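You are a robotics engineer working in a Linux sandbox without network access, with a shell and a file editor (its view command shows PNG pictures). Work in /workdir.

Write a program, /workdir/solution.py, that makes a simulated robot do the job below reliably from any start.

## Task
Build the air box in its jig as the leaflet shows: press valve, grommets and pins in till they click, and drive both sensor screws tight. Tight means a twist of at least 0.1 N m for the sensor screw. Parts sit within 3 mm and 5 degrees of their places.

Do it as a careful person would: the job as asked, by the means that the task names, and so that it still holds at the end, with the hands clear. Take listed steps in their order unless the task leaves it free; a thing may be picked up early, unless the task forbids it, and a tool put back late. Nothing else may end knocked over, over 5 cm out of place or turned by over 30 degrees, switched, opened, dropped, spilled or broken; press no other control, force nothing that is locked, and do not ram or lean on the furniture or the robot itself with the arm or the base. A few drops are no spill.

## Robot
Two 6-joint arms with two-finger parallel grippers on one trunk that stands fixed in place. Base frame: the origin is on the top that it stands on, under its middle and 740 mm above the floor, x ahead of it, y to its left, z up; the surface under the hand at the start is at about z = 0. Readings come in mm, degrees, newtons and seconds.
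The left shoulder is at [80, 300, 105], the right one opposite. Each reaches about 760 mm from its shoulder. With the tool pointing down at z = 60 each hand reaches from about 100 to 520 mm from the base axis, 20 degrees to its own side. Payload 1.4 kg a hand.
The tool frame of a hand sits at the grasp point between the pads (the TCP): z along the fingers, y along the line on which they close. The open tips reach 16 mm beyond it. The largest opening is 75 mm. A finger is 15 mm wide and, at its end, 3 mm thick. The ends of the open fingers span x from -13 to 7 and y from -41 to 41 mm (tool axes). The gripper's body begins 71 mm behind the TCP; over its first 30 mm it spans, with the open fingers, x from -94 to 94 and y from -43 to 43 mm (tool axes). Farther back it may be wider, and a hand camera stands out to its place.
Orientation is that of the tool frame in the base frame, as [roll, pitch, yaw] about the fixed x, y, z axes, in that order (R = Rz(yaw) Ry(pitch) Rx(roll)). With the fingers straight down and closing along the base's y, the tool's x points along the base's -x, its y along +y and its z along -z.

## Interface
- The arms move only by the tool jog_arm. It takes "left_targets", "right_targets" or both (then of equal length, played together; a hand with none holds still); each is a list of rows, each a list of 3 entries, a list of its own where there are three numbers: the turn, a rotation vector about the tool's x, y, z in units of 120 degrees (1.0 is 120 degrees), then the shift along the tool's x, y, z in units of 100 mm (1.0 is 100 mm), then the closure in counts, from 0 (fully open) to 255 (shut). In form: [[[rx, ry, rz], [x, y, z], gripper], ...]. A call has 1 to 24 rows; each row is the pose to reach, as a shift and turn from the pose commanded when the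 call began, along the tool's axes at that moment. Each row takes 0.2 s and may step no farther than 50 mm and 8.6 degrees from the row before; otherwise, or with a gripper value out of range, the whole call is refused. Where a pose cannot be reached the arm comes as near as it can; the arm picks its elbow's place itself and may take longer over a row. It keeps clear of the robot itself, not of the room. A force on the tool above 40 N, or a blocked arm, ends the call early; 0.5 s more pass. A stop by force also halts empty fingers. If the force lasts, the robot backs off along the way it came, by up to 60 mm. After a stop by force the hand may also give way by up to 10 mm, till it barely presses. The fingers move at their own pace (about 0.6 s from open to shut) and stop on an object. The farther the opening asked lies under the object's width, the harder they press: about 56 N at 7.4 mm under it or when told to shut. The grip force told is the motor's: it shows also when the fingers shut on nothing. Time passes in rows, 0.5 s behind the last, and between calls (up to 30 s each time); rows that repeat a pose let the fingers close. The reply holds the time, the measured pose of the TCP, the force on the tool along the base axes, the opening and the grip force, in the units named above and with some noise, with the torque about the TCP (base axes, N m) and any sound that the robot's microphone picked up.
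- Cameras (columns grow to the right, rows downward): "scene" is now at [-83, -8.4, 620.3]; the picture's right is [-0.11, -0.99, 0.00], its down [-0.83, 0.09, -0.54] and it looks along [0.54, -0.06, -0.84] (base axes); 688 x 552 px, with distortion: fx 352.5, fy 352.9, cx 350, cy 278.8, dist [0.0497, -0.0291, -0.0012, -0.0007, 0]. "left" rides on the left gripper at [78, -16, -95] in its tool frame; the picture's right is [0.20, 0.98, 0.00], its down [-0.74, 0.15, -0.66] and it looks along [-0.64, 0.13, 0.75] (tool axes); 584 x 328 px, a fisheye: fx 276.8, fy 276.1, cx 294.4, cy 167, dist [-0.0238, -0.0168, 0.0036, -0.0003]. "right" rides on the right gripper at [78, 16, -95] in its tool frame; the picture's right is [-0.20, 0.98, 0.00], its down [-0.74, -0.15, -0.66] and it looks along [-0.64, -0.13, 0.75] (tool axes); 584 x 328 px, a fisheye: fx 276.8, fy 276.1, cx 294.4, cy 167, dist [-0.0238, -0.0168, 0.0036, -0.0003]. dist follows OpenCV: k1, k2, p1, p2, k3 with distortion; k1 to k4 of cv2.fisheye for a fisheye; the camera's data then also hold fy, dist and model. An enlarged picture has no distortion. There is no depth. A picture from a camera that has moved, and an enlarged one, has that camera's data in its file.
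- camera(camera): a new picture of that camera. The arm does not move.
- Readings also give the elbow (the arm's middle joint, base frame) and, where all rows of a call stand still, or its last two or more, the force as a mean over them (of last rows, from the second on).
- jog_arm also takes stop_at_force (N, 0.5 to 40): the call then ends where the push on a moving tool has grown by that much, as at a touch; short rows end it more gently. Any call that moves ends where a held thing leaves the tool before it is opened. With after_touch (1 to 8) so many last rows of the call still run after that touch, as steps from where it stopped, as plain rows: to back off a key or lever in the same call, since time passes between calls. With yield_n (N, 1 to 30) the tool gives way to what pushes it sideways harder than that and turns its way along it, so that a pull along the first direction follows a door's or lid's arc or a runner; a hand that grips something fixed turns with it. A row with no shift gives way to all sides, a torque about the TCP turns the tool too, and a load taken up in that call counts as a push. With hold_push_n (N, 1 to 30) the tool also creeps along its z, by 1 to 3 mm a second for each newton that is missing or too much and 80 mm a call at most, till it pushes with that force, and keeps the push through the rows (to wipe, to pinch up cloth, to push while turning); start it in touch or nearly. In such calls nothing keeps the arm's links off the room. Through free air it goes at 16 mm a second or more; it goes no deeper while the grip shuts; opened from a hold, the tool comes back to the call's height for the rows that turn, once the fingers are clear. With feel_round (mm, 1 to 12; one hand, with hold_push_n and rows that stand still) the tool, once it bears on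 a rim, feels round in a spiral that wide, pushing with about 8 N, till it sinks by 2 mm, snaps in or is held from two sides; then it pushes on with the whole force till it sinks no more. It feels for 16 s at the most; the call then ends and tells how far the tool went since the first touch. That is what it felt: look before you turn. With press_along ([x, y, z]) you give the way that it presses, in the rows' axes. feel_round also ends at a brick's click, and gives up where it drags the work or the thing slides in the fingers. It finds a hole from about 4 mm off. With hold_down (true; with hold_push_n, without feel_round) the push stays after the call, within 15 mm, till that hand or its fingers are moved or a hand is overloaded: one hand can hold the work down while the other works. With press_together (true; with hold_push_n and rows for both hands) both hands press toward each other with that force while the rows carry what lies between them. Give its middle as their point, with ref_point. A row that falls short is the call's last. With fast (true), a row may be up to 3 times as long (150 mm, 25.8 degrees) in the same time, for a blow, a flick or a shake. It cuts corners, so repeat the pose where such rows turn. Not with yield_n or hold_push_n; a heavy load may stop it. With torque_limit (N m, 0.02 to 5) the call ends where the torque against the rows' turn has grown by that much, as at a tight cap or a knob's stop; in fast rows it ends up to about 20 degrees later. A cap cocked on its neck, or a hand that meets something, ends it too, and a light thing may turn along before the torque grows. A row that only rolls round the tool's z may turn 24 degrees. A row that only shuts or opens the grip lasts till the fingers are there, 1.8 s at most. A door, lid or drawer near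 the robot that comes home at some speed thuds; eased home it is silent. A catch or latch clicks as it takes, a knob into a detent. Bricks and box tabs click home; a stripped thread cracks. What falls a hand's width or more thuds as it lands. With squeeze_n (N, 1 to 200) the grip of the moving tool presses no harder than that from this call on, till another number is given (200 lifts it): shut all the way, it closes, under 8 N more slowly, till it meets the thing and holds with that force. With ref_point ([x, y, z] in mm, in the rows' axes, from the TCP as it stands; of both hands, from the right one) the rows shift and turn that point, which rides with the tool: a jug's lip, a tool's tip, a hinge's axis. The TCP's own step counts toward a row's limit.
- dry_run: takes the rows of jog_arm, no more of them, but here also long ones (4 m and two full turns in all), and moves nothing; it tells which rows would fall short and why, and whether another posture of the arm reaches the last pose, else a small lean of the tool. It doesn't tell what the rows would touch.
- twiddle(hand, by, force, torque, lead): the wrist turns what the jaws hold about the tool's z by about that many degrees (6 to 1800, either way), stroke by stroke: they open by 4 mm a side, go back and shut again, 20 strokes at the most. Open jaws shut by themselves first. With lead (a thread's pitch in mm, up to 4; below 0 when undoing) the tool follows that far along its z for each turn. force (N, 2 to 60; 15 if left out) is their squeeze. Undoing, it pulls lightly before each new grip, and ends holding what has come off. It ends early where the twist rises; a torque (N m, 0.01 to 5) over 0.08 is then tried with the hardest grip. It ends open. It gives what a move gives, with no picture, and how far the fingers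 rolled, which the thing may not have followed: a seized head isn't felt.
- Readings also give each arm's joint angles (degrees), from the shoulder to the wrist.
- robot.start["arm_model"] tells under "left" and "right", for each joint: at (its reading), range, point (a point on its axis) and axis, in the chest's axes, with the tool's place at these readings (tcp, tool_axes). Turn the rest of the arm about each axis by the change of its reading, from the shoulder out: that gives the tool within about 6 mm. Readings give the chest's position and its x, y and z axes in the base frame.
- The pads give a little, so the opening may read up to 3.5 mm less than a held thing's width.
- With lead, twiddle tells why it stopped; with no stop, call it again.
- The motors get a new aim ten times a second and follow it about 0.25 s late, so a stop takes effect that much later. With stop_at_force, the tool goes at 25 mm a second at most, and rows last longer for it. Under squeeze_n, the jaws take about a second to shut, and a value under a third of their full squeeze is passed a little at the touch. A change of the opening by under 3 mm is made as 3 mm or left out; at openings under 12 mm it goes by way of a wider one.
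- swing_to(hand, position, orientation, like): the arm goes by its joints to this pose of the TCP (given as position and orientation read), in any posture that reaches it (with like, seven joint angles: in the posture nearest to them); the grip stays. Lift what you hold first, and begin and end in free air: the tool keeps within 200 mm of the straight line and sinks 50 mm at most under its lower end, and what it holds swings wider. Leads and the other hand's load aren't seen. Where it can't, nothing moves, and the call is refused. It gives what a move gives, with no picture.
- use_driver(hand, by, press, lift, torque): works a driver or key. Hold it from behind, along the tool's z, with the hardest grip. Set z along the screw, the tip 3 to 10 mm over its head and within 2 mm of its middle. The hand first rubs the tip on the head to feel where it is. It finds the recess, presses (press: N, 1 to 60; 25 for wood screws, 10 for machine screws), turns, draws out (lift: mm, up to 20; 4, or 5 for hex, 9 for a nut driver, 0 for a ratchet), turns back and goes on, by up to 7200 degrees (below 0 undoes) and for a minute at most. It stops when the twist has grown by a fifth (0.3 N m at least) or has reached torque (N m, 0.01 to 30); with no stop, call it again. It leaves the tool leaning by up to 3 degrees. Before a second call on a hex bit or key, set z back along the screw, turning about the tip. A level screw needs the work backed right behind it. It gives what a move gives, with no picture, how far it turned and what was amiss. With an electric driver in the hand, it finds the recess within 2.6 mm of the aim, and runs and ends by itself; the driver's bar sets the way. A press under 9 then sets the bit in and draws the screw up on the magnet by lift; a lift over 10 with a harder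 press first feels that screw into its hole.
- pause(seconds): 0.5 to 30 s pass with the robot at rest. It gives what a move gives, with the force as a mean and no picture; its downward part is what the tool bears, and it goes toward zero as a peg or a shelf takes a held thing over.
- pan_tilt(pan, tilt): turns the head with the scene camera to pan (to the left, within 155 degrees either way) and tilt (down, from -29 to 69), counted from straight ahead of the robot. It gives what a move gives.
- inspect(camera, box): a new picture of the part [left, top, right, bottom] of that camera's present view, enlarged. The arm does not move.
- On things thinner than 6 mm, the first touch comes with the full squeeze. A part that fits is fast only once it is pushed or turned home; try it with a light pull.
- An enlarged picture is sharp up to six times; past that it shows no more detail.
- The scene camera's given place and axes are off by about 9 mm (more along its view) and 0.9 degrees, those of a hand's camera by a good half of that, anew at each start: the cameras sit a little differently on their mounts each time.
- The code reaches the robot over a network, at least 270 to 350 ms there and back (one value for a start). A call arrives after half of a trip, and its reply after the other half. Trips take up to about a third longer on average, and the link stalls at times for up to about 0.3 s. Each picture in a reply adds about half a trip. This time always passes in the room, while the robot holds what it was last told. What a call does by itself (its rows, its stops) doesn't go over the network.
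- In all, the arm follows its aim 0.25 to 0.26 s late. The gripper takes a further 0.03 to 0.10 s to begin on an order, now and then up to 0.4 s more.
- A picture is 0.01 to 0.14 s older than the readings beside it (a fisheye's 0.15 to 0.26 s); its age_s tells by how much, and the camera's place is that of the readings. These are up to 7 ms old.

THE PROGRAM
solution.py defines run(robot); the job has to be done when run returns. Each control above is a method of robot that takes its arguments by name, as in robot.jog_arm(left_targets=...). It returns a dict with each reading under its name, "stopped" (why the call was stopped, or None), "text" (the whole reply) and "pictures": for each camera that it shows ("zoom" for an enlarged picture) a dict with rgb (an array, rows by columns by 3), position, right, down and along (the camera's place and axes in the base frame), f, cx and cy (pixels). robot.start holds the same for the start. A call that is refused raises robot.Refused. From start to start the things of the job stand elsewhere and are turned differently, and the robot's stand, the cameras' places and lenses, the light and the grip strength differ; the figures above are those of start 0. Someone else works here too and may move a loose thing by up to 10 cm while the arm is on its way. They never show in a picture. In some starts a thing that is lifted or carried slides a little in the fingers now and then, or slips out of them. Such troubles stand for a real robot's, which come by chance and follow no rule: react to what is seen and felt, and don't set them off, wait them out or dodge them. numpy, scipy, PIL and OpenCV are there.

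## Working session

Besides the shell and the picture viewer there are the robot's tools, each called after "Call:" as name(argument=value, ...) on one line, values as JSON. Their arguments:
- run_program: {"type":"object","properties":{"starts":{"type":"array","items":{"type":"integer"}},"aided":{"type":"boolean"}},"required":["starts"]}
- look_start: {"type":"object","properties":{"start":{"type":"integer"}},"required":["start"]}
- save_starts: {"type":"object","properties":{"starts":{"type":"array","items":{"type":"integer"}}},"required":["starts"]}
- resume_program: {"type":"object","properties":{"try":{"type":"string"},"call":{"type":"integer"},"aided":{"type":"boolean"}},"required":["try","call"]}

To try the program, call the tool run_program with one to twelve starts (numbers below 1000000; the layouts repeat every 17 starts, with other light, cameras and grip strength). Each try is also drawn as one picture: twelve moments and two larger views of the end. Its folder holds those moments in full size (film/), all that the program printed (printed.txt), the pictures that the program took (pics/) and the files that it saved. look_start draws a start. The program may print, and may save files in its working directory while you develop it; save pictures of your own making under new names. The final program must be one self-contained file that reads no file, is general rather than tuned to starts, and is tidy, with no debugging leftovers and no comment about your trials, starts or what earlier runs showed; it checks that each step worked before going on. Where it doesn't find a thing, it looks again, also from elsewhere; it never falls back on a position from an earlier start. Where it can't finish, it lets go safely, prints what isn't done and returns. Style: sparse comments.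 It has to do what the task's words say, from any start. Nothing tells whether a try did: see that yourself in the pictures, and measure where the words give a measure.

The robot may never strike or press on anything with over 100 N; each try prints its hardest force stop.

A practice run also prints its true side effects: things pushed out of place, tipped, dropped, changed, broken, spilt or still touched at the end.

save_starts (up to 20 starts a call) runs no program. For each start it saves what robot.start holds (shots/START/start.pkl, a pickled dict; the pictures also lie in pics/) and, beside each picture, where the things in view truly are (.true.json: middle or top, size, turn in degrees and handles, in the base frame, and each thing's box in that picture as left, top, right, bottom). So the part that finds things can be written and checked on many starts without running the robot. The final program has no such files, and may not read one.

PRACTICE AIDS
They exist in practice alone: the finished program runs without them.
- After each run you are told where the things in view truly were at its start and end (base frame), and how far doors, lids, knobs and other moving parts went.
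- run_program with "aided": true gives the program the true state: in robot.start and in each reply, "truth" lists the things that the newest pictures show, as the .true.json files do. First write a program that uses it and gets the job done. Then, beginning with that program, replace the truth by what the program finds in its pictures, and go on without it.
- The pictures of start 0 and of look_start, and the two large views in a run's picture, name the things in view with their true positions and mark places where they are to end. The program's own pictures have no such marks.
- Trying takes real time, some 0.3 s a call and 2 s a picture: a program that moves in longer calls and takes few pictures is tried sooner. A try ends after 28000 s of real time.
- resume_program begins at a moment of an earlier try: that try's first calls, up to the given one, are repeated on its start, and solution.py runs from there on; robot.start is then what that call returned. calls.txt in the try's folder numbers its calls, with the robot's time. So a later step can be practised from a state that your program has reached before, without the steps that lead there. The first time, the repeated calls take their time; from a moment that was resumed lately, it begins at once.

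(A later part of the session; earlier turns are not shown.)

View /workdir/pics/m.png

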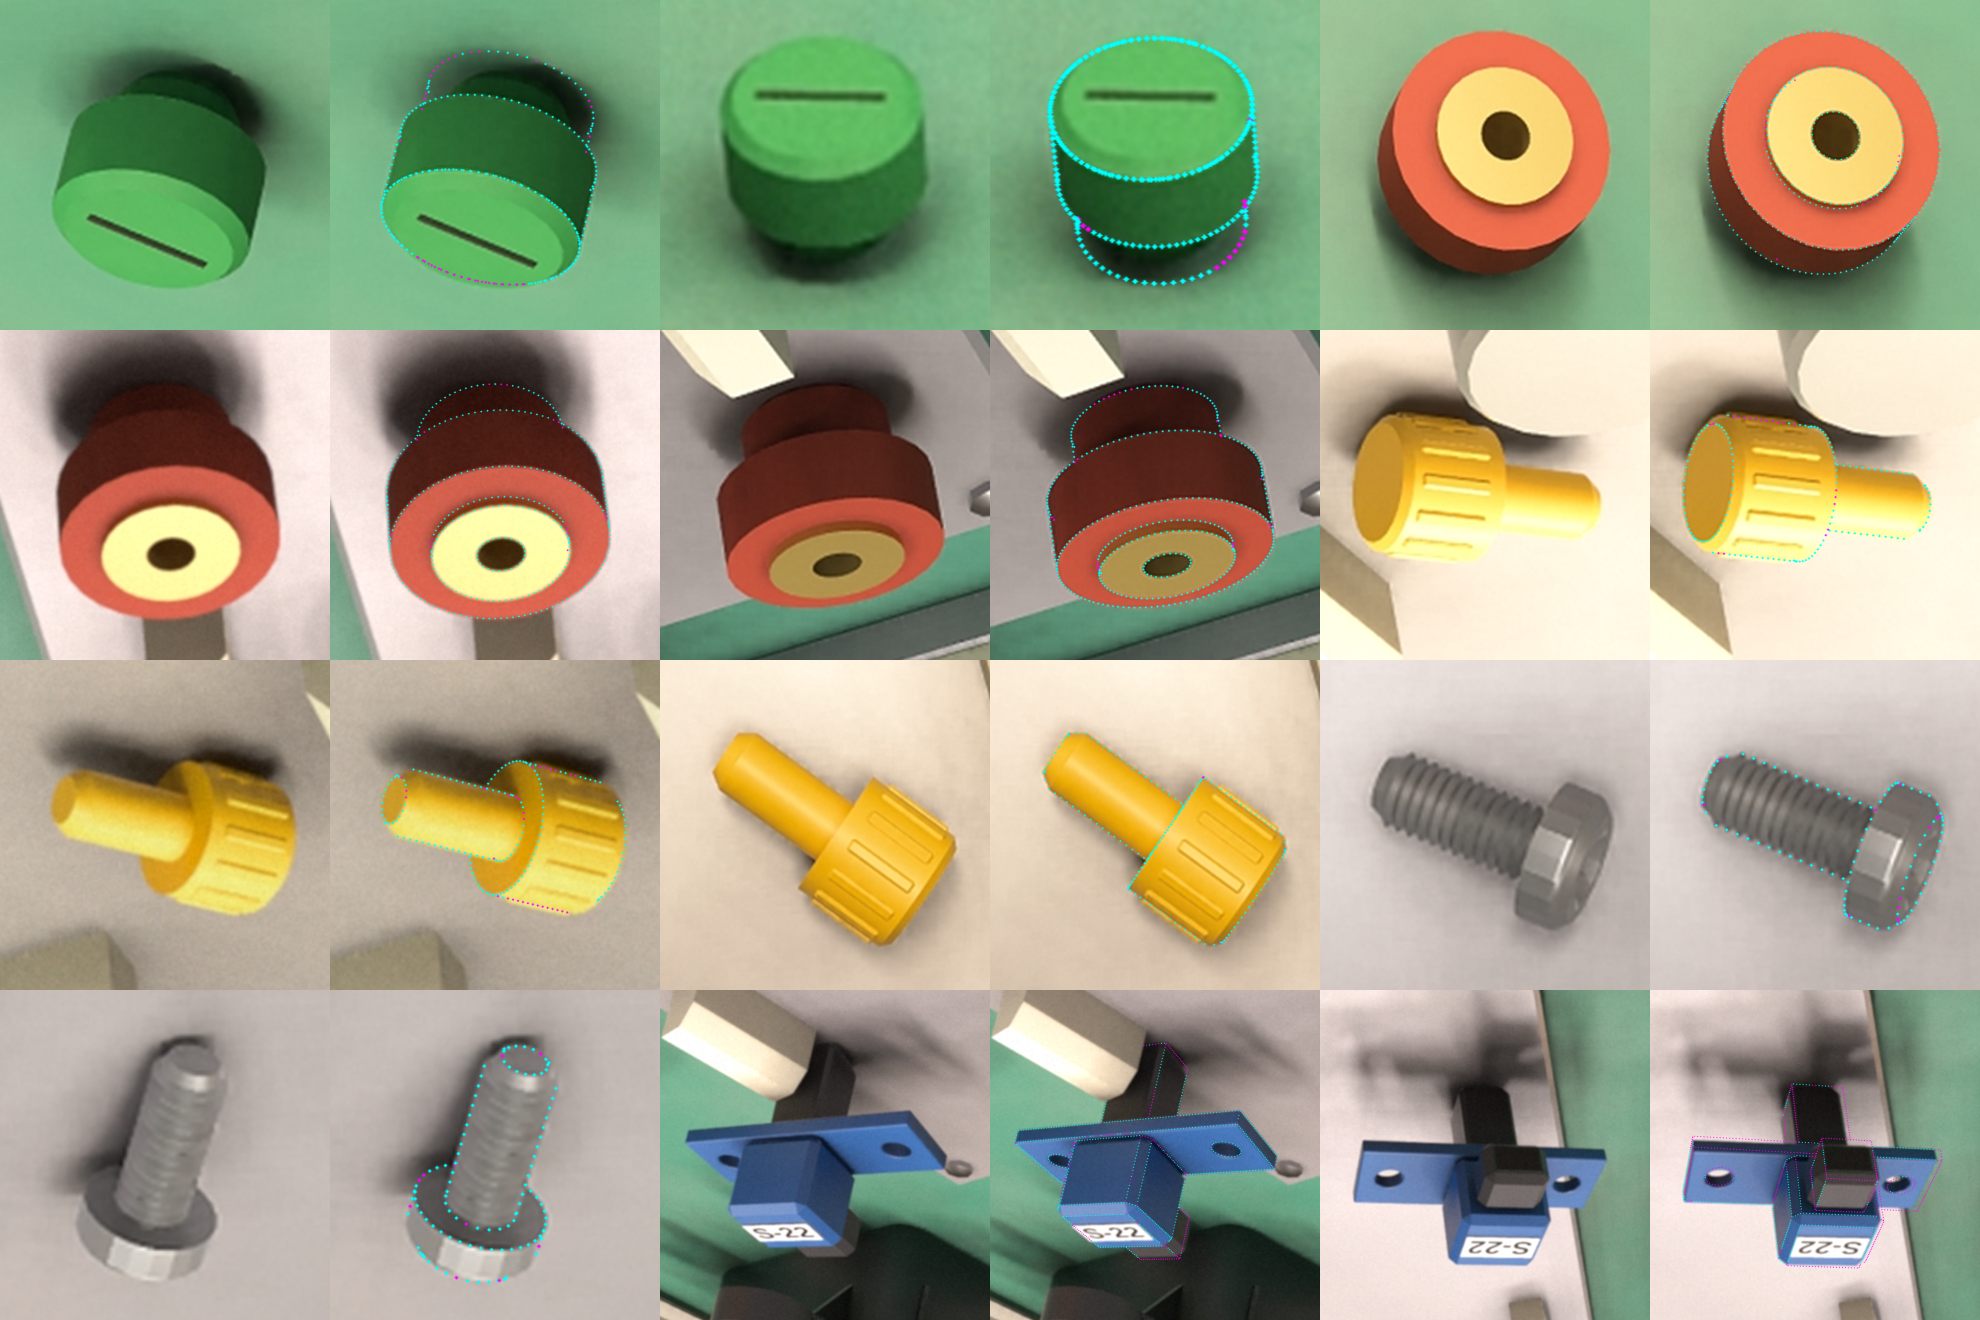

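```bash
cd /workdir && ls -la . src dev runs && cat src/a_geom.py src/b_shape.py
```

```text
.:
total 48
drwxr-xr-x  8 agent agent 4096 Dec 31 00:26 .
drwxr-xr-x 22 root  root  4096 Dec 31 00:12 ..
drwxr-xr-x  3 agent agent 4096 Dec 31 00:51 dev
-rw-r--r--  1 agent agent  844 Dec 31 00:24 mont.py
drwxr-xr-x  2 agent agent 4096 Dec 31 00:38 pics
drwxr-xr-x 12 agent agent 4096 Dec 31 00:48 runs
drwxr-xr-x 19 agent agent 4096 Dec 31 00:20 shots
-rw-r--r--  1 agent agent 1181 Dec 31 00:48 solution.py
drwxr-xr-x  2 agent agent 4096 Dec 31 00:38 src
drwxr-xr-x  3 agent agent 4096 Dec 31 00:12 start0
-rw-r--r--  1 agent agent  481 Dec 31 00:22 tr.py

dev:
total 780
drwxr-xr-x 3 agent agent   4096 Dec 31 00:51 .
drwxr-xr-x 8 agent agent   4096 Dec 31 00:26 ..
drwxr-xr-x 2 agent agent   4096 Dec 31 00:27 __pycache__
-rw-r--r-- 1 agent agent  40911 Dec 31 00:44 ba.pkl
-rw-r--r-- 1 agent agent   2170 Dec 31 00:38 ba.py
-rw-r--r-- 1 agent agent   1365 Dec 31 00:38 ba2.py
-rw-r--r-- 1 agent agent   3837 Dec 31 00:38 ba3.py
-rw-r--r-- 1 agent agent   4968 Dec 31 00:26 base.py
-rw-r--r-- 1 agent agent    523 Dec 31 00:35 data.py
-rw-r--r-- 1 agent agent    698 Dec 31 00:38 eng.py
-rw-r--r-- 1 agent agent  40618 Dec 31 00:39 init.pkl
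-rw-r--r-- 1 agent agent 621957 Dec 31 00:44 kin.pkl
-rw-r--r-- 1 agent agent   1250 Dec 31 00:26 kin0.py
-rw-r--r-- 1 agent agent    752 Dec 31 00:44 kin1.py
-rw-r--r-- 1 agent agent   2365 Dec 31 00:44 kin2.py
-rw-r--r-- 1 agent agent    341 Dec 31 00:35 mm.py
-rw-r--r-- 1 agent agent   4483 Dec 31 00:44 par.json
-rw-r--r-- 1 agent agent   5274 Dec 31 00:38 pm.py
-rw-r--r-- 1 agent agent   1766 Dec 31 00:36 rect.py
-rw-r--r-- 1 agent agent    690 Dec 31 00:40 reinit.py
-rw-r--r-- 1 agent agent    347 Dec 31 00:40 show.py
-rw-r--r-- 1 agent agent    624 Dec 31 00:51 show2.py
-rw-r--r-- 1 agent agent    675 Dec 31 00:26 t1.py

runs:
total 48
drwxr-xr-x 12 agent agent 4096 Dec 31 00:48 .
drwxr-xr-x  8 agent agent 4096 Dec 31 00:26 ..
drwxr-xr-x  4 agent agent 4096 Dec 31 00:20 002_start0
drwxr-xr-x  4 agent agent 4096 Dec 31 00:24 003_start0
drwxr-xr-x  4 agent agent 4096 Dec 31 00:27 004_start0
drwxr-xr-x  4 agent agent 4096 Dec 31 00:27 004_start3
drwxr-xr-x  4 agent agent 4096 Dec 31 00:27 004_start4
drwxr-xr-x  4 agent agent 4096 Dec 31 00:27 004_start7
drwxr-xr-x  4 agent agent 4096 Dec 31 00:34 005_start7
drwxr-xr-x  4 agent agent 4096 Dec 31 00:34 005_start8
drwxr-xr-x  4 agent agent 4096 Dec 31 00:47 006_start10
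drwxr-xr-x  4 agent agent 4096 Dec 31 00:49 007_start10

src:
total 32
drwxr-xr-x 2 agent agent  4096 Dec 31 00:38 .
drwxr-xr-x 8 agent agent  4096 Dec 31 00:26 ..
-rw-r--r-- 1 agent agent  2114 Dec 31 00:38 a_geom.py
-rw-r--r-- 1 agent agent  6512 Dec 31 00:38 b_shape.py
-rw-r--r-- 1 agent agent 10128 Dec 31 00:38 d_vision.py
"""Builds the compact air box in its jig with two arms. Lengths are in mm, angles in degrees."""
import itertools
import math

import cv2
import numpy as np
from scipy.spatial.transform import Rotation

# ---------------------------------------------------------------- geometry

DEG = math.pi / 180
UP = np.array([0., 0., 1.])
norm = np.linalg.norm


def rot(vector):
    return cv2.Rodrigues(np.asarray(vector, float) * DEG)[0]


def rotvec(R):
    return Rotation.from_matrix(R[:3, :3]).as_rotvec() / DEG


def rx(a):
    c, s = math.cos(a * DEG), math.sin(a * DEG)
    return np.array([[1, 0, 0], [0, c, -s], [0, s, c]])


def ry(a):
    c, s = math.cos(a * DEG), math.sin(a * DEG)
    return np.array([[c, 0, s], [0, 1, 0], [-s, 0, c]])


def rz(a):
    c, s = math.cos(a * DEG), math.sin(a * DEG)
    return np.array([[c, -s, 0], [s, c, 0], [0, 0, 1]])


def pose(p=(0, 0, 0), R=None):
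    T = np.eye(4)
    T[:3, 3] = p
    if R is not None:
        T[:3, :3] = R
    return T


def inv(T):
    return pose(-T[:3, :3].T @ T[:3, 3], T[:3, :3].T)


def apply(T, points):
    return np.asarray(points, float) @ T[:3, :3].T + T[:3, 3]


def unit(v):
    return v / (norm(v, axis=-1, keepdims=True) + 1e-12)


def wrap(a):
    return (a + 180) % 360 - 180


def shifted(T, v):
    return pose(T[:3, 3] + v, T[:3, :3])


def raised(T, height):
    return shifted(T, height * UP)


def nudged(T, d):
    """T shifted by d[:3] and turned about its own origin by d[3:], in the outer axes."""
    return pose(T[:3, 3] + d[:3], rot(d[3:]) @ T[:3, :3])


def between(A, B):
    """The nudge that takes A to B."""
    return np.r_[B[:3, 3] - A[:3, 3], rotvec(B[:3, :3] @ A[:3, :3].T)]


def angle(u, v):
    return math.acos(np.clip(unit(u) @ unit(v), -1, 1)) / DEG


def turn_onto(u, v):
    return rot(unit(np.cross(u, v)) * angle(u, v))


def heading(v):
    return math.atan2(v[1], v[0]) / DEG


def spread(sigmas, R=np.eye(3)):
    """Covariance of a nudge from its deviations along and about the axes R."""
    B = np.kron(np.eye(2), R[:3, :3])
    return B @ np.diag(np.square(np.asarray(sigmas, float))) @ B.T


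# ---------------------------------------------------------------- shapes


def outline(x0, x1, y0, y1, z, radius=0., pieces=4):
    if not radius:
        return np.array([[x1, y1, z], [x0, y1, z], [x0, y0, z], [x1, y0, z]], float)
    corners = outline(x0 + radius, x1 - radius, y0 + radius, y1 - radius, z)
    turns = (np.arange(4)[:, None] + np.linspace(0, 1, pieces + 1)) * math.pi / 2
    arcs = np.stack([np.cos(turns), np.sin(turns), 0 * turns], -1)
    return (corners[:, None] + radius * arcs).reshape(-1, 3)


class Shape:
    """Edges to be matched in pictures, and convex solids that hide things and must not be hit."""
    FACES = 14

    def __init__(self, step=1.5):
        self.step = step
        self.points, self.tangents, self.cones, self.planes, self.corners = [], [], [], [], []

    def count(self, length):
        return max(1, round(length / self.step))

    def edge(self, a, b):
        a, b = np.array(a, float), np.array(b, float)
        n = self.count(norm(b - a))
        self.points.append(a + np.outer((np.arange(n) + .5) / n, b - a))
        self.tangents.append(np.tile(unit(b - a), (n, 1)))

    def loop(self, points):
        for a, b in zip(points, np.roll(points, -1, 0)):
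            self.edge(a, b)

    def ring(self, centre, radius, R=np.eye(3)):
        n = max(16, self.count(2 * math.pi * radius))
        t = np.arange(n) * 2 * math.pi / n
        self.points.append(centre + radius * np.c_[np.cos(t), np.sin(t), 0 * t] @ R.T)
        self.tangents.append(np.c_[-np.sin(t), np.cos(t), 0 * t] @ R.T)

    def solid(self, low, high):
        """The convex solid between two polygons with matching corners."""
        corners = np.vstack([low, high])
        normals = [np.cross(p[1] - p[0], p[2] - p[0]) for p in (low, high)]
        normals += list(np.cross(np.roll(high, -1, 0) - low, high - np.roll(low, -1, 0)))
        normals = unit(np.array(normals))
        normals *= np.sign(np.sum(normals * (np.vstack([low[0], high[0], low]) - corners.mean(0)), 1))[:, None]
        planes = np.c_[normals, (corners @ normals.T).max(0)]
        self.planes.append(planes[np.arange(self.FACES) % len(planes)])
        self.corners.append(corners)

    def prism(self, low, high):
        self.solid(low, high)
        self.loop(low)
        self.loop(high)
        for a, b in zip(low, high):
            self.edge(a, b)

    def block(self, x0, x1, y0, y1, z0, z1, radius=0.):
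        self.solid(outline(x0, x1, y0, y1, z0, radius, 1), outline(x0, x1, y0, y1, z1, radius, 1))

    def box(self, x0, x1, y0, y1, z0, z1, radius=0.):
        if not radius:
            return self.prism(outline(x0, x1, y0, y1, z0), outline(x0, x1, y0, y1, z1))
        self.block(x0, x1, y0, y1, z0, z1, radius)
        for z in (z0, z1):
            self.loop(outline(x0, x1, y0, y1, z, radius))

    def lathe(self, centre, profile, R=np.eye(3), rings=None):
        """A round body from (radius, height) pairs; rings lists those of them that show as edges."""
        at = [np.array(centre, float) + R[:, 2] * z for _, z in profile]
        t = np.arange(12) * math.pi / 6
        circle = np.c_[np.cos(t), np.sin(t), 0 * t] @ R.T
        for i, (r, z) in enumerate(profile):
            if rings is None or i in rings:
                self.ring(at[i], r, R)
            if i and abs(z - profile[i - 1][1]) > 1e-6:
                r0, length = profile[i - 1][0], z - profile[i - 1][1]
                self.solid(at[i - 1] + r0 * circle, at[i] + r * circle)
                n = self.count(abs(length))
                for s in (np.arange(n) + .5) / n:
                    self.cones.append([*(at[i - 1] + s * (at[i] - at[i - 1])), *R[:, 2],
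                                       r0 + s * (r - r0), (r - r0) / length])

    def done(self):
        self.points = np.vstack(self.points or [np.zeros((0, 3))])
        self.tangents = np.vstack(self.tangents or [np.zeros((0, 3))])
        self.cones = np.array(self.cones).reshape(-1, 8)
        self.planes = np.array(self.planes, np.float32)
        self.balls = np.array([[*c.mean(0), norm(c - c.mean(0), axis=1).max()] for c in self.corners])
        self.corners = np.vstack(self.corners)
        self.middle = (self.corners.min(0) + self.corners.max(0)) / 2
        self.radius = norm(self.corners - self.middle, axis=1).max()
        return self

    def edges(self, eye):
        """Points and tangents of all edges, with the outlines of round bodies as seen from eye."""
        centre, axis, r, slope = np.split(self.cones, [3, 6, 7], 1)
        along = np.sum((eye - centre) * axis, 1, keepdims=True)
        across = eye - centre - along * axis
        c = np.clip((r + slope * along) / (norm(across, axis=1, keepdims=True) + 1e-9), -1, 1)
        u = unit(across)
        rays = [c * u + side * np.sqrt(1 - c * c) * np.cross(axis, u) for side in (1, -1)]
        return (np.vstack([self.points] + [centre + r * w for w in rays]),
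                np.vstack([self.tangents] + [unit(axis + slope * w) for w in rays]))

    def hides(self, eye, points, inset=.12):
        rays = (points - eye).astype(np.float32)
        to = self.balls[:, :3] - eye
        t = np.clip(rays @ to.T / np.sum(rays * rays, 1)[:, None], 0, 1)
        i, j = np.nonzero(norm(t[..., None] * rays[:, None] - to, axis=2) < self.balls[:, 3])
        planes = self.planes[j]
        rate = np.einsum('nkc,nc->nk', planes[..., :3], rays[i])
        t = (planes[..., 3] - inset - planes[..., :3] @ eye.astype(np.float32)) / np.where(rate == 0, 1e-9, rate)
        enter = np.where(rate < 0, t, 0).max(1, initial=0)
        leave = np.where(rate >= 0, t, 1).min(1, initial=1)
        hidden = np.zeros(len(points), bool)
        hidden[i[enter < leave]] = True
        return hidden

    def distance(self, points, beyond=40.):
        """How far each point is outside the solids, up to beyond; below zero inside."""
        out = np.full(len(points), beyond)
        i, j = np.nonzero(norm(points[:, None] - self.balls[:, :3], axis=2) < self.balls[:, 3] + beyond)
        planes = self.planes[j]
        gaps = np.einsum('nkc,nc->nk', planes[..., :3], points[i]) - planes[..., 3]
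        np.minimum.at(out, i, gaps.max(1, initial=-1e9))
        return out


class Thing:
    """A shape at a pose; cov is how far that pose may be off."""

    def __init__(self, shape, T=None, kind=None):
        self.shape, self.T, self.kind = shape, T, kind
        self.cov = None

    @property
    def middle(self):
        return apply(self.T, self.shape.middle)
```

```bash
cd /workdir && cat src/d_vision.py && cat dev/base.py
```

```text
# ---------------------------------------------------------------- matching shapes in pictures

BINS = 8


class View:
    """An undistorted picture and the pose T of its camera."""

    def __init__(self, picture, T):
        self.rgb, self.T, self.cov = picture['rgb'], T, None
        self.f, self.c = picture['f'], np.array([picture['cx'], picture['cy']]) - .5
        self.size = np.array(self.rgb.shape[1::-1])
        self.tones = cv2.GaussianBlur(255 * (self.rgb.astype(np.float32) / 255) ** .7, (0, 0), .8)
        grain = np.abs(self.tones[:, 2:] - self.tones[:, :-2])[::4, ::4]
        self.noise = max(1., 1.5 * float(np.median(norm(grain, axis=2))))
        self.maps = {}

    def project(self, points):
        p = apply(inv(self.T), points)
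        return self.f * p[..., :2] / np.maximum(p[..., 2:], 1e-3) + self.c

    def inside(self, pixels, border=3):
        return np.all((pixels > border) & (pixels < self.size - 1 - border), -1)

    def ground(self, pixels, height=0.):
        """Where the rays through these pixels meet a level plane."""
        p = (np.asarray(pixels, float) - self.c) / self.f
        rays = np.concatenate([p, np.ones_like(p[..., :1])], -1) @ self.T[:3, :3].T
        return self.T[:3, 3] + rays * (height - self.T[2, 3]) / np.minimum(rays[..., 2:], -1e-3)

    def scale(self, point):
        """Pixels per mm at a point."""
        return self.f / max(apply(inv(self.T), point)[2], 1.)

    def hidden(self, points, things):
        out = np.zeros(len(points), bool)
        for thing in things:
            back = inv(thing.T)
            out |= thing.shape.hides(apply(back, self.T[:3, 3]), apply(back, points))
        return out

    def visible(self, thing, others=(), most=500, border=3):
        """The edge points of a thing that should show, and their tangents, in its own frame."""
        points, tangents = thing.shape.edges(apply(inv(thing.T), self.T[:3, 3]))
        world = apply(thing.T, points)
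        keep = np.nonzero(self.inside(self.project(world), border))[0]
        if len(keep) > 2 * most:
            keep = keep[np.linspace(0, len(keep) - 1, 2 * most).astype(int)]
        keep = keep[~self.hidden(world[keep], [thing] + [o for o in others if o is not thing])]
        return points[keep], tangents[keep]

    def normals(self, points, tangents):
        pixels = self.project(points)
        along = unit(self.project(points + .1 * tangents) - pixels)
        return pixels, along[..., ::-1] * [-1, 1]

    def nearest_edges(self, pixels, normals, sigma):
        """The offset along each normal to the likeliest edge of the picture, and its strength."""
        reach = int(2.5 * sigma + 3)
        steps = np.arange(-reach, reach + 1.)
        line = pixels[:, None] + normals[:, None] * steps[:, None]
        strips = [cv2.remap(self.tones, (line + k * normals[:, None, ::-1] * [1, -1]).astype(np.float32), None,
                            cv2.INTER_LINEAR, borderMode=cv2.BORDER_REPLICATE) for k in (-1.5, 0, 1.5)]
        mean = sum(strips) / 3
        slope = norm(mean[:, 2:] - mean[:, :-2], axis=2)
        skew = norm(strips[2] - strips[0], axis=2)[:, 2:-2]
        a, b, c = slope[:, :-2], slope[:, 1:-1], slope[:, 2:]
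        offsets = steps[2:-2] + np.clip(.5 * (a - c) / np.minimum(a - 2 * b + c, -1e-6), -.5, .5)
        strength = np.clip(b - self.noise - .6 * skew, 0, None) * ((b >= a) & (b > c))
        strength /= strength + 3 * self.noise + 4
        best = np.argmax(strength * np.exp(-.5 * (offsets / sigma) ** 2), 1)
        rows = np.arange(len(pixels))
        return offsets[rows, best], strength[rows, best]

    def edge_maps(self, blur):
        """For each edge direction, how near each pixel is to such an edge."""
        if 0 not in self.maps:
            gx, gy = (cv2.Sobel(self.tones, cv2.CV_32F, *d, scale=.25) for d in ((1, 0), (0, 1)))
            xx, yy, xy = (np.sum(a * b, 2) for a, b in ((gx, gx), (gy, gy), (gx, gy)))
            size, turn = np.sqrt(xx + yy), .5 * np.arctan2(2 * xy, xx - yy)
            thin = cv2.Canny((8 * size * np.cos(turn)).astype(np.int16), (8 * size * np.sin(turn)).astype(np.int16),
                             8 * (2 * self.noise + 1), 8 * (3.5 * self.noise + 3), L2gradient=True) > 0
            close = [np.abs((turn / math.pi * BINS - k + BINS / 2) % BINS - BINS / 2) < .9 for k in range(BINS)]
            self.maps[0] = np.array([cv2.distanceTransform((~(thin & c)).astype(np.uint8), cv2.DIST_L2, 3)
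                                     for c in close])
        if blur not in self.maps:
            near = np.exp(-.5 * np.minimum(self.maps[0] / blur, 9) ** 2)
            clutter = np.array([cv2.blur(m, (int(8 * blur) + 9,) * 2) for m in near])
            self.maps[blur] = near - .7 * clutter
        return self.maps[blur]

    def scores(self, points, tangents, shifts, blur, in_pixels=False):
        """How well these edges match after each of the shifts."""
        if len(points) < 8:
            return np.zeros(len(shifts))
        pixels, normals = self.normals(points, tangents)
        bins = np.round(np.arctan2(normals[:, 1], normals[:, 0]) / math.pi * BINS).astype(int) % BINS
        moved = pixels + shifts[:, None] if in_pixels else self.project(points + shifts[:, None])
        u, v = np.moveaxis(np.clip(np.round(moved), 0, self.size - 1).astype(int), -1, 0)
        seen = self.inside(moved, 1)
        return (self.edge_maps(blur)[bins, v, u] * seen).sum(1) / np.maximum(seen.sum(1), .6 * len(points))

    def support(self, thing, others=(), within=1.5):
        """The share of a thing's visible edges that the picture bears out, and how many points that is of."""
        points, tangents = self.visible(thing, others)
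        if len(points) < 8:
            return 0., len(points)
        offsets, strength = self.nearest_edges(
            *self.normals(apply(thing.T, points), tangents @ thing.T[:3, :3].T), within)
        return float(np.mean(np.minimum(1, 2.5 * strength) * (np.abs(offsets) < within))), len(points)


def grid(reach, step):
    n = max(1, math.ceil(reach / step))
    g = np.array(list(itertools.product(np.arange(-n, n + 1) * step, repeat=2)), float)
    return g[norm(g, axis=1) <= reach + step / 2]


def edge_rows(view, thing, points, tangents, sigma):
    """Weighted residuals of a thing's edges, and how they change with a shift of each point."""
    world = apply(thing.T, points)
    pixels, normals = view.normals(world, tangents @ thing.T[:3, :3].T)
    offsets, strength = view.nearest_edges(pixels, normals, sigma)
    p = apply(inv(view.T), world)
    rate = np.c_[normals, -np.sum(normals * p[:, :2], 1) / p[:, 2]] * view.f / p[:, 2:] @ view.T[:3, :3].T
    gap = max(thing.shape.step * view.scale(world.mean(0)), 1.)
    weight = strength / (1 + (offsets / (.6 * sigma)) ** 2) ** 2 * min(1., gap / 12) / (.5 + .1 * sigma ** 2)
    return world, rate, offsets, weight


def refine(pairs, free, others=(), sigmas=(5, 3, 3, 1.5, 1.5, 1)):
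    """Moves the free views and things so that each (view, thing) pair agrees; gives the joint covariance."""
    start = [x.T for x in free]
    prior = np.zeros((6 * len(free),) * 2)
    for k, x in enumerate(free):
        prior[6 * k:6 * k + 6, 6 * k:6 * k + 6] = np.linalg.inv(x.cov + 1e-8 * np.eye(6))
    H = prior
    for n, sigma in enumerate(sigmas):
        if n in (0, len(sigmas) // 2):
            edges = [view.visible(thing, others) for view, thing in pairs]
        H, g = prior.copy(), prior @ np.concatenate([between(x.T, T) for x, T in zip(free, start)])
        for (view, thing), (points, tangents) in zip(pairs, edges):
            if len(points) < 5:
                continue
            world, rate, offsets, weight = edge_rows(view, thing, points, tangents, sigma)
            J = np.zeros((len(points), len(H)))
            for k, x in enumerate(free):
                sign = (x is thing) - (x is view)
                if sign:
                    J[:, 6 * k:6 * k + 6] = sign * np.c_[rate, np.cross(world - x.T[:3, 3], rate) * DEG]
            H += J.T @ (J * weight[:, None])
            g += J.T @ (weight * offsets)
        for x, d in zip(free, np.linalg.solve(H, g).reshape(-1, 6)):
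            x.T = nudged(x.T, d)
    return np.linalg.inv(H)


def search(view, thing, others, reach, turns=(0,), step=None, keep=1):
    """The best matching poses of a thing, as (score, pose), among level shifts and turns about the vertical."""
    start, centre, found = thing.T, thing.middle, []
    step = step or max(3 / view.scale(centre), reach / 10)
    shifts = np.c_[grid(reach, step), np.zeros(len(grid(reach, step)))]
    blur = max(2, round(.7 * step * view.scale(centre)))
    for turn in turns:
        thing.T = pose(centre, rz(turn)) @ shifted(start, -centre)
        points, tangents = view.visible(thing, others, 150, -int(reach * view.scale(centre)))
        scores = view.scores(apply(thing.T, points), tangents @ thing.T[:3, :3].T, shifts, blur)
        found.append((scores.max(), shifted(thing.T, shifts[scores.argmax()])))
    thing.T = start
    return sorted(found, key=lambda c: -c[0])[:keep]


def aim_view(view, things, others, reach, rolls=(0,)):
    """Turns a view's camera so that known things fall on their edges; reach is in degrees."""
    pixels = reach * DEG * view.f
    step = max(3., pixels / 14)
    shifts, start, found = grid(pixels, step), view.T, []
    parts = [(t, *view.visible(t, others, 250, -int(pixels))) for t in things]
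    points = np.vstack([apply(t.T, p) for t, p, _ in parts])
    tangents = np.vstack([u @ t.T[:3, :3].T for t, _, u in parts])
    if len(points) < 20:
        return 0.
    stride = 1 + len(points) // 400
    centre = np.r_[(view.size / 2 - view.c) / view.f, 1]
    for roll in rolls:
        view.T = start @ pose(R=rot(unit(centre) * roll))
        scores = view.scores(points[::stride], tangents[::stride], shifts, max(2, round(.7 * step)), True)
        moved = centre + np.r_[shifts[scores.argmax()] / view.f, 0]
        found.append((scores.max(), view.T @ pose(R=turn_onto(moved, centre))))
    score, view.T = max(found, key=lambda c: c[0])
    return score


import math, pickle, time
import numpy as np, cv2
from scipy.spatial.transform import Rotation as Rot
np.set_printoptions(precision=2,suppress=True,linewidth=160)
D=math.pi/180
def rot(v): return cv2.Rodrigues(np.asarray(v,float))[0]
def rvec(R): return Rot.from_matrix(R).as_rotvec()
def pose(p=(0,0,0),R=None):
    T=np.eye(4); T[:3,3]=p
    if R is not None: T[:3,:3]=R
    return T
def inv(T): return pose(-T[:3,:3].T@T[:3,3],T[:3,:3].T)
def Rx(a): c,s=math.cos(a*D),math.sin(a*D); return np.array([[1,0,0],[0,c,-s],[0,s,c]])
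def Ry(a): c,s=math.cos(a*D),math.sin(a*D); return np.array([[c,0,s],[0,1,0],[-s,0,c]])
def Rz(a): c,s=math.cos(a*D),math.sin(a*D); return np.array([[c,-s,0],[s,c,0],[0,0,1]])
def app(T,P): return np.asarray(P,float)@T[:3,:3].T+T[:3,3]
def wrap(a): return (a+180)%360-180
SIDE={'left':1,'right':-1}
LO=np.array([-148,-88,2,-88,-88,-118.]);HI=np.array([148,118,175,88,88,118.])
def frames(h,q):
    a,b,c,d,e,f=q
    R=Rz(a); p=np.array([60,300*SIDE[h],105.1])+R@[20,0,0]; out=[pose(p,R)]
    R=R@Ry(b); p=p+R@[0,0,264.]; out.append(pose(p,R))
    R=R@Ry(c); p=p+R@[-60,0,245.]; out.append(pose(p,R))
    R=R@Ry(d); p=p+R@[0,0,74.]; out.append(pose(p,R))
    R=R@Rx(-e)@Rz(f); p=p+R@[44,0,166.3]; out.append(pose(p,R))
    return out
def fk(h,q): return frames(h,q)[-1]
def ik(h,T):
    R=T[:3,:3]; W=T[:3,3]-R@[44,0,166.3]-[60,300*SIDE[h],105.1]
    a=math.atan2(W[1],W[0])/D; M=Rz(-a)@R
    e=math.asin(max(-1,min(1,M[1,2])))/D; s=math.atan2(M[0,2],M[2,2])/D%360
    N=Rx(e)@Ry(-s)@M; f=math.atan2(N[1,0],N[0,0])/D
    r=math.hypot(W[0],W[1])-20-74*math.sin(s*D); z=W[2]-74*math.cos(s*D)
    L=math.hypot(60,245); k=(r*r+z*z-264**2-L*L)/(2*264*L)
    if abs(k)>1: return None
    g=math.acos(k); b=(math.atan2(r,z)-math.atan2(L*math.sin(g),264+L*k))/D; c=g/D+math.atan2(60,245)/D
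    return np.array([a,b,c,wrap(s-b-c),e,f])
def margin(q): return -99 if q is None else min((q-LO).min(),(HI-q).min())
def qread(h,r):
    j=r[h+'_joint angles']; s=SIDE[h]
    return np.array([-s*j[0],j[1],j[3],j[4],s*(j[5]-90),-s*j[6]])
def tread(h,r): return pose(r[h+'_position'],Rot.from_euler('xyz',r[h+'_orientation'],degrees=True).as_matrix())
def campose(p):
    R=np.column_stack([p['right'],p['down'],p['along']]); u,_,vt=np.linalg.svd(R)
    return pose(p['position'],u@vt)
CAM={h:None for h in SIDE}
for h,s in SIDE.items():
    u,_,vt=np.linalg.svd(np.array([[.2035*s,.979,0],[-.739,.154*s,-.656],[-.6425,.133*s,.7546]]).T)
    CAM[h]=pose([78,-16*s,-95.3],u@vt)
def down(yaw=0): return Rz(yaw)@Ry(180)
def fish(p,P):
    r=np.hypot(P[...,0],P[...,1]); t=np.arctan2(r,P[...,2]); k=p['dist']
    td=t*(1+k[0]*t**2+k[1]*t**4+k[2]*t**6+k[3]*t**8)
    return np.stack([p['f']*td*P[...,0]/r+p['cx'],p['fy']*td*P[...,1]/r+p['cy']],-1)
class Rig:
    def __init__(s,robot):
        s.robot=robot; s.r=robot.start; s.cmd={h:tread(h,s.r) for h in SIDE}; s.grip={h:0 for h in SIDE}; s.log=[]; s.n=0
    def call(s,name,**k):
        r=getattr(s.robot,name)(**k); s.n+=1
        if 'left_position' in r: s.r=r
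        s.log.append(dict(n=s.n,name=name,args=k,cmd={h:s.cmd[h].copy() for h in SIDE},r={a:b for a,b in s.r.items() if a!='pictures'},text=r['text'],pic={c:{a:b for a,b in p.items() if a!='rgb'} for c,p in r.get('pictures',{}).items()}))
        return r
    def save(s): pickle.dump(s.log,open('log.pkl','wb'))
    def q(s,h): return qread(h,s.r)
    def T(s,h): return tread(h,s.r)
    def play(s,h,poses,grips=None,**k):
        for i in range(0,len(poses),24):
            rows=[]; C=inv(s.cmd[h])
            for j,T in enumerate(poses[i:i+24]):
                X=C@T; g=s.grip[h] if grips is None else grips[i+j]
                rows.append([(rvec(X[:3,:3])/D/120).tolist(),(X[:3,3]/100).tolist(),int(g)])
            s.cmd[h]=T; s.grip[h]=g
            r=s.call('jog_arm',**{h+'_targets':rows},**k)
            if r['stopped']: print('STOP',r['stopped']); break
        return r
    def joints(s,h,q,hold=2,**k):
        q0=ik(h,s.cmd[h]); n=1
        while True:
            Ts=[fk(h,q0+(q-q0)*t) for t in np.linspace(0,1,n+1)]
            if all(np.linalg.norm(a[:3,3]-b[:3,3])<45 and np.linalg.norm(rvec(a[:3,:3].T@b[:3,:3]))<8*D for a,b in zip(Ts,Ts[1:])): break
            n+=1
        return s.play(h,Ts[1:]+[Ts[-1]]*hold,**k)
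    def line(s,h,T,step=30,hold=2,**k):
        A=s.cmd[h]; w=rvec(A[:3,:3].T@T[:3,:3]); d=T[:3,3]-A[:3,3]
        n=max(1,math.ceil(max(np.linalg.norm(d)/step,np.linalg.norm(w)/D/8)))
        return s.play(h,[pose(A[:3,3]+d*t,A[:3,:3]@rot(w*t)) for t in np.linspace(0,1,n+1)[1:]]+[T]*hold,**k)
    def swing(s,h,T):
        s.cmd[h]=T
        return s.call('swing_to',hand=h,position=T[:3,3].tolist(),orientation=Rot.from_matrix(T[:3,:3]).as_euler('xyz',degrees=True).tolist())
    def fingers(s,h,g,**k): return s.play(h,[s.cmd[h]],[g],**k)
    def zoom(s,cam,c,half): return s.call('inspect',camera=cam,box=[float(c[0]-half),float(c[1]-half),float(c[0]+half),float(c[1]+half)])['pictures']['zoom']
```

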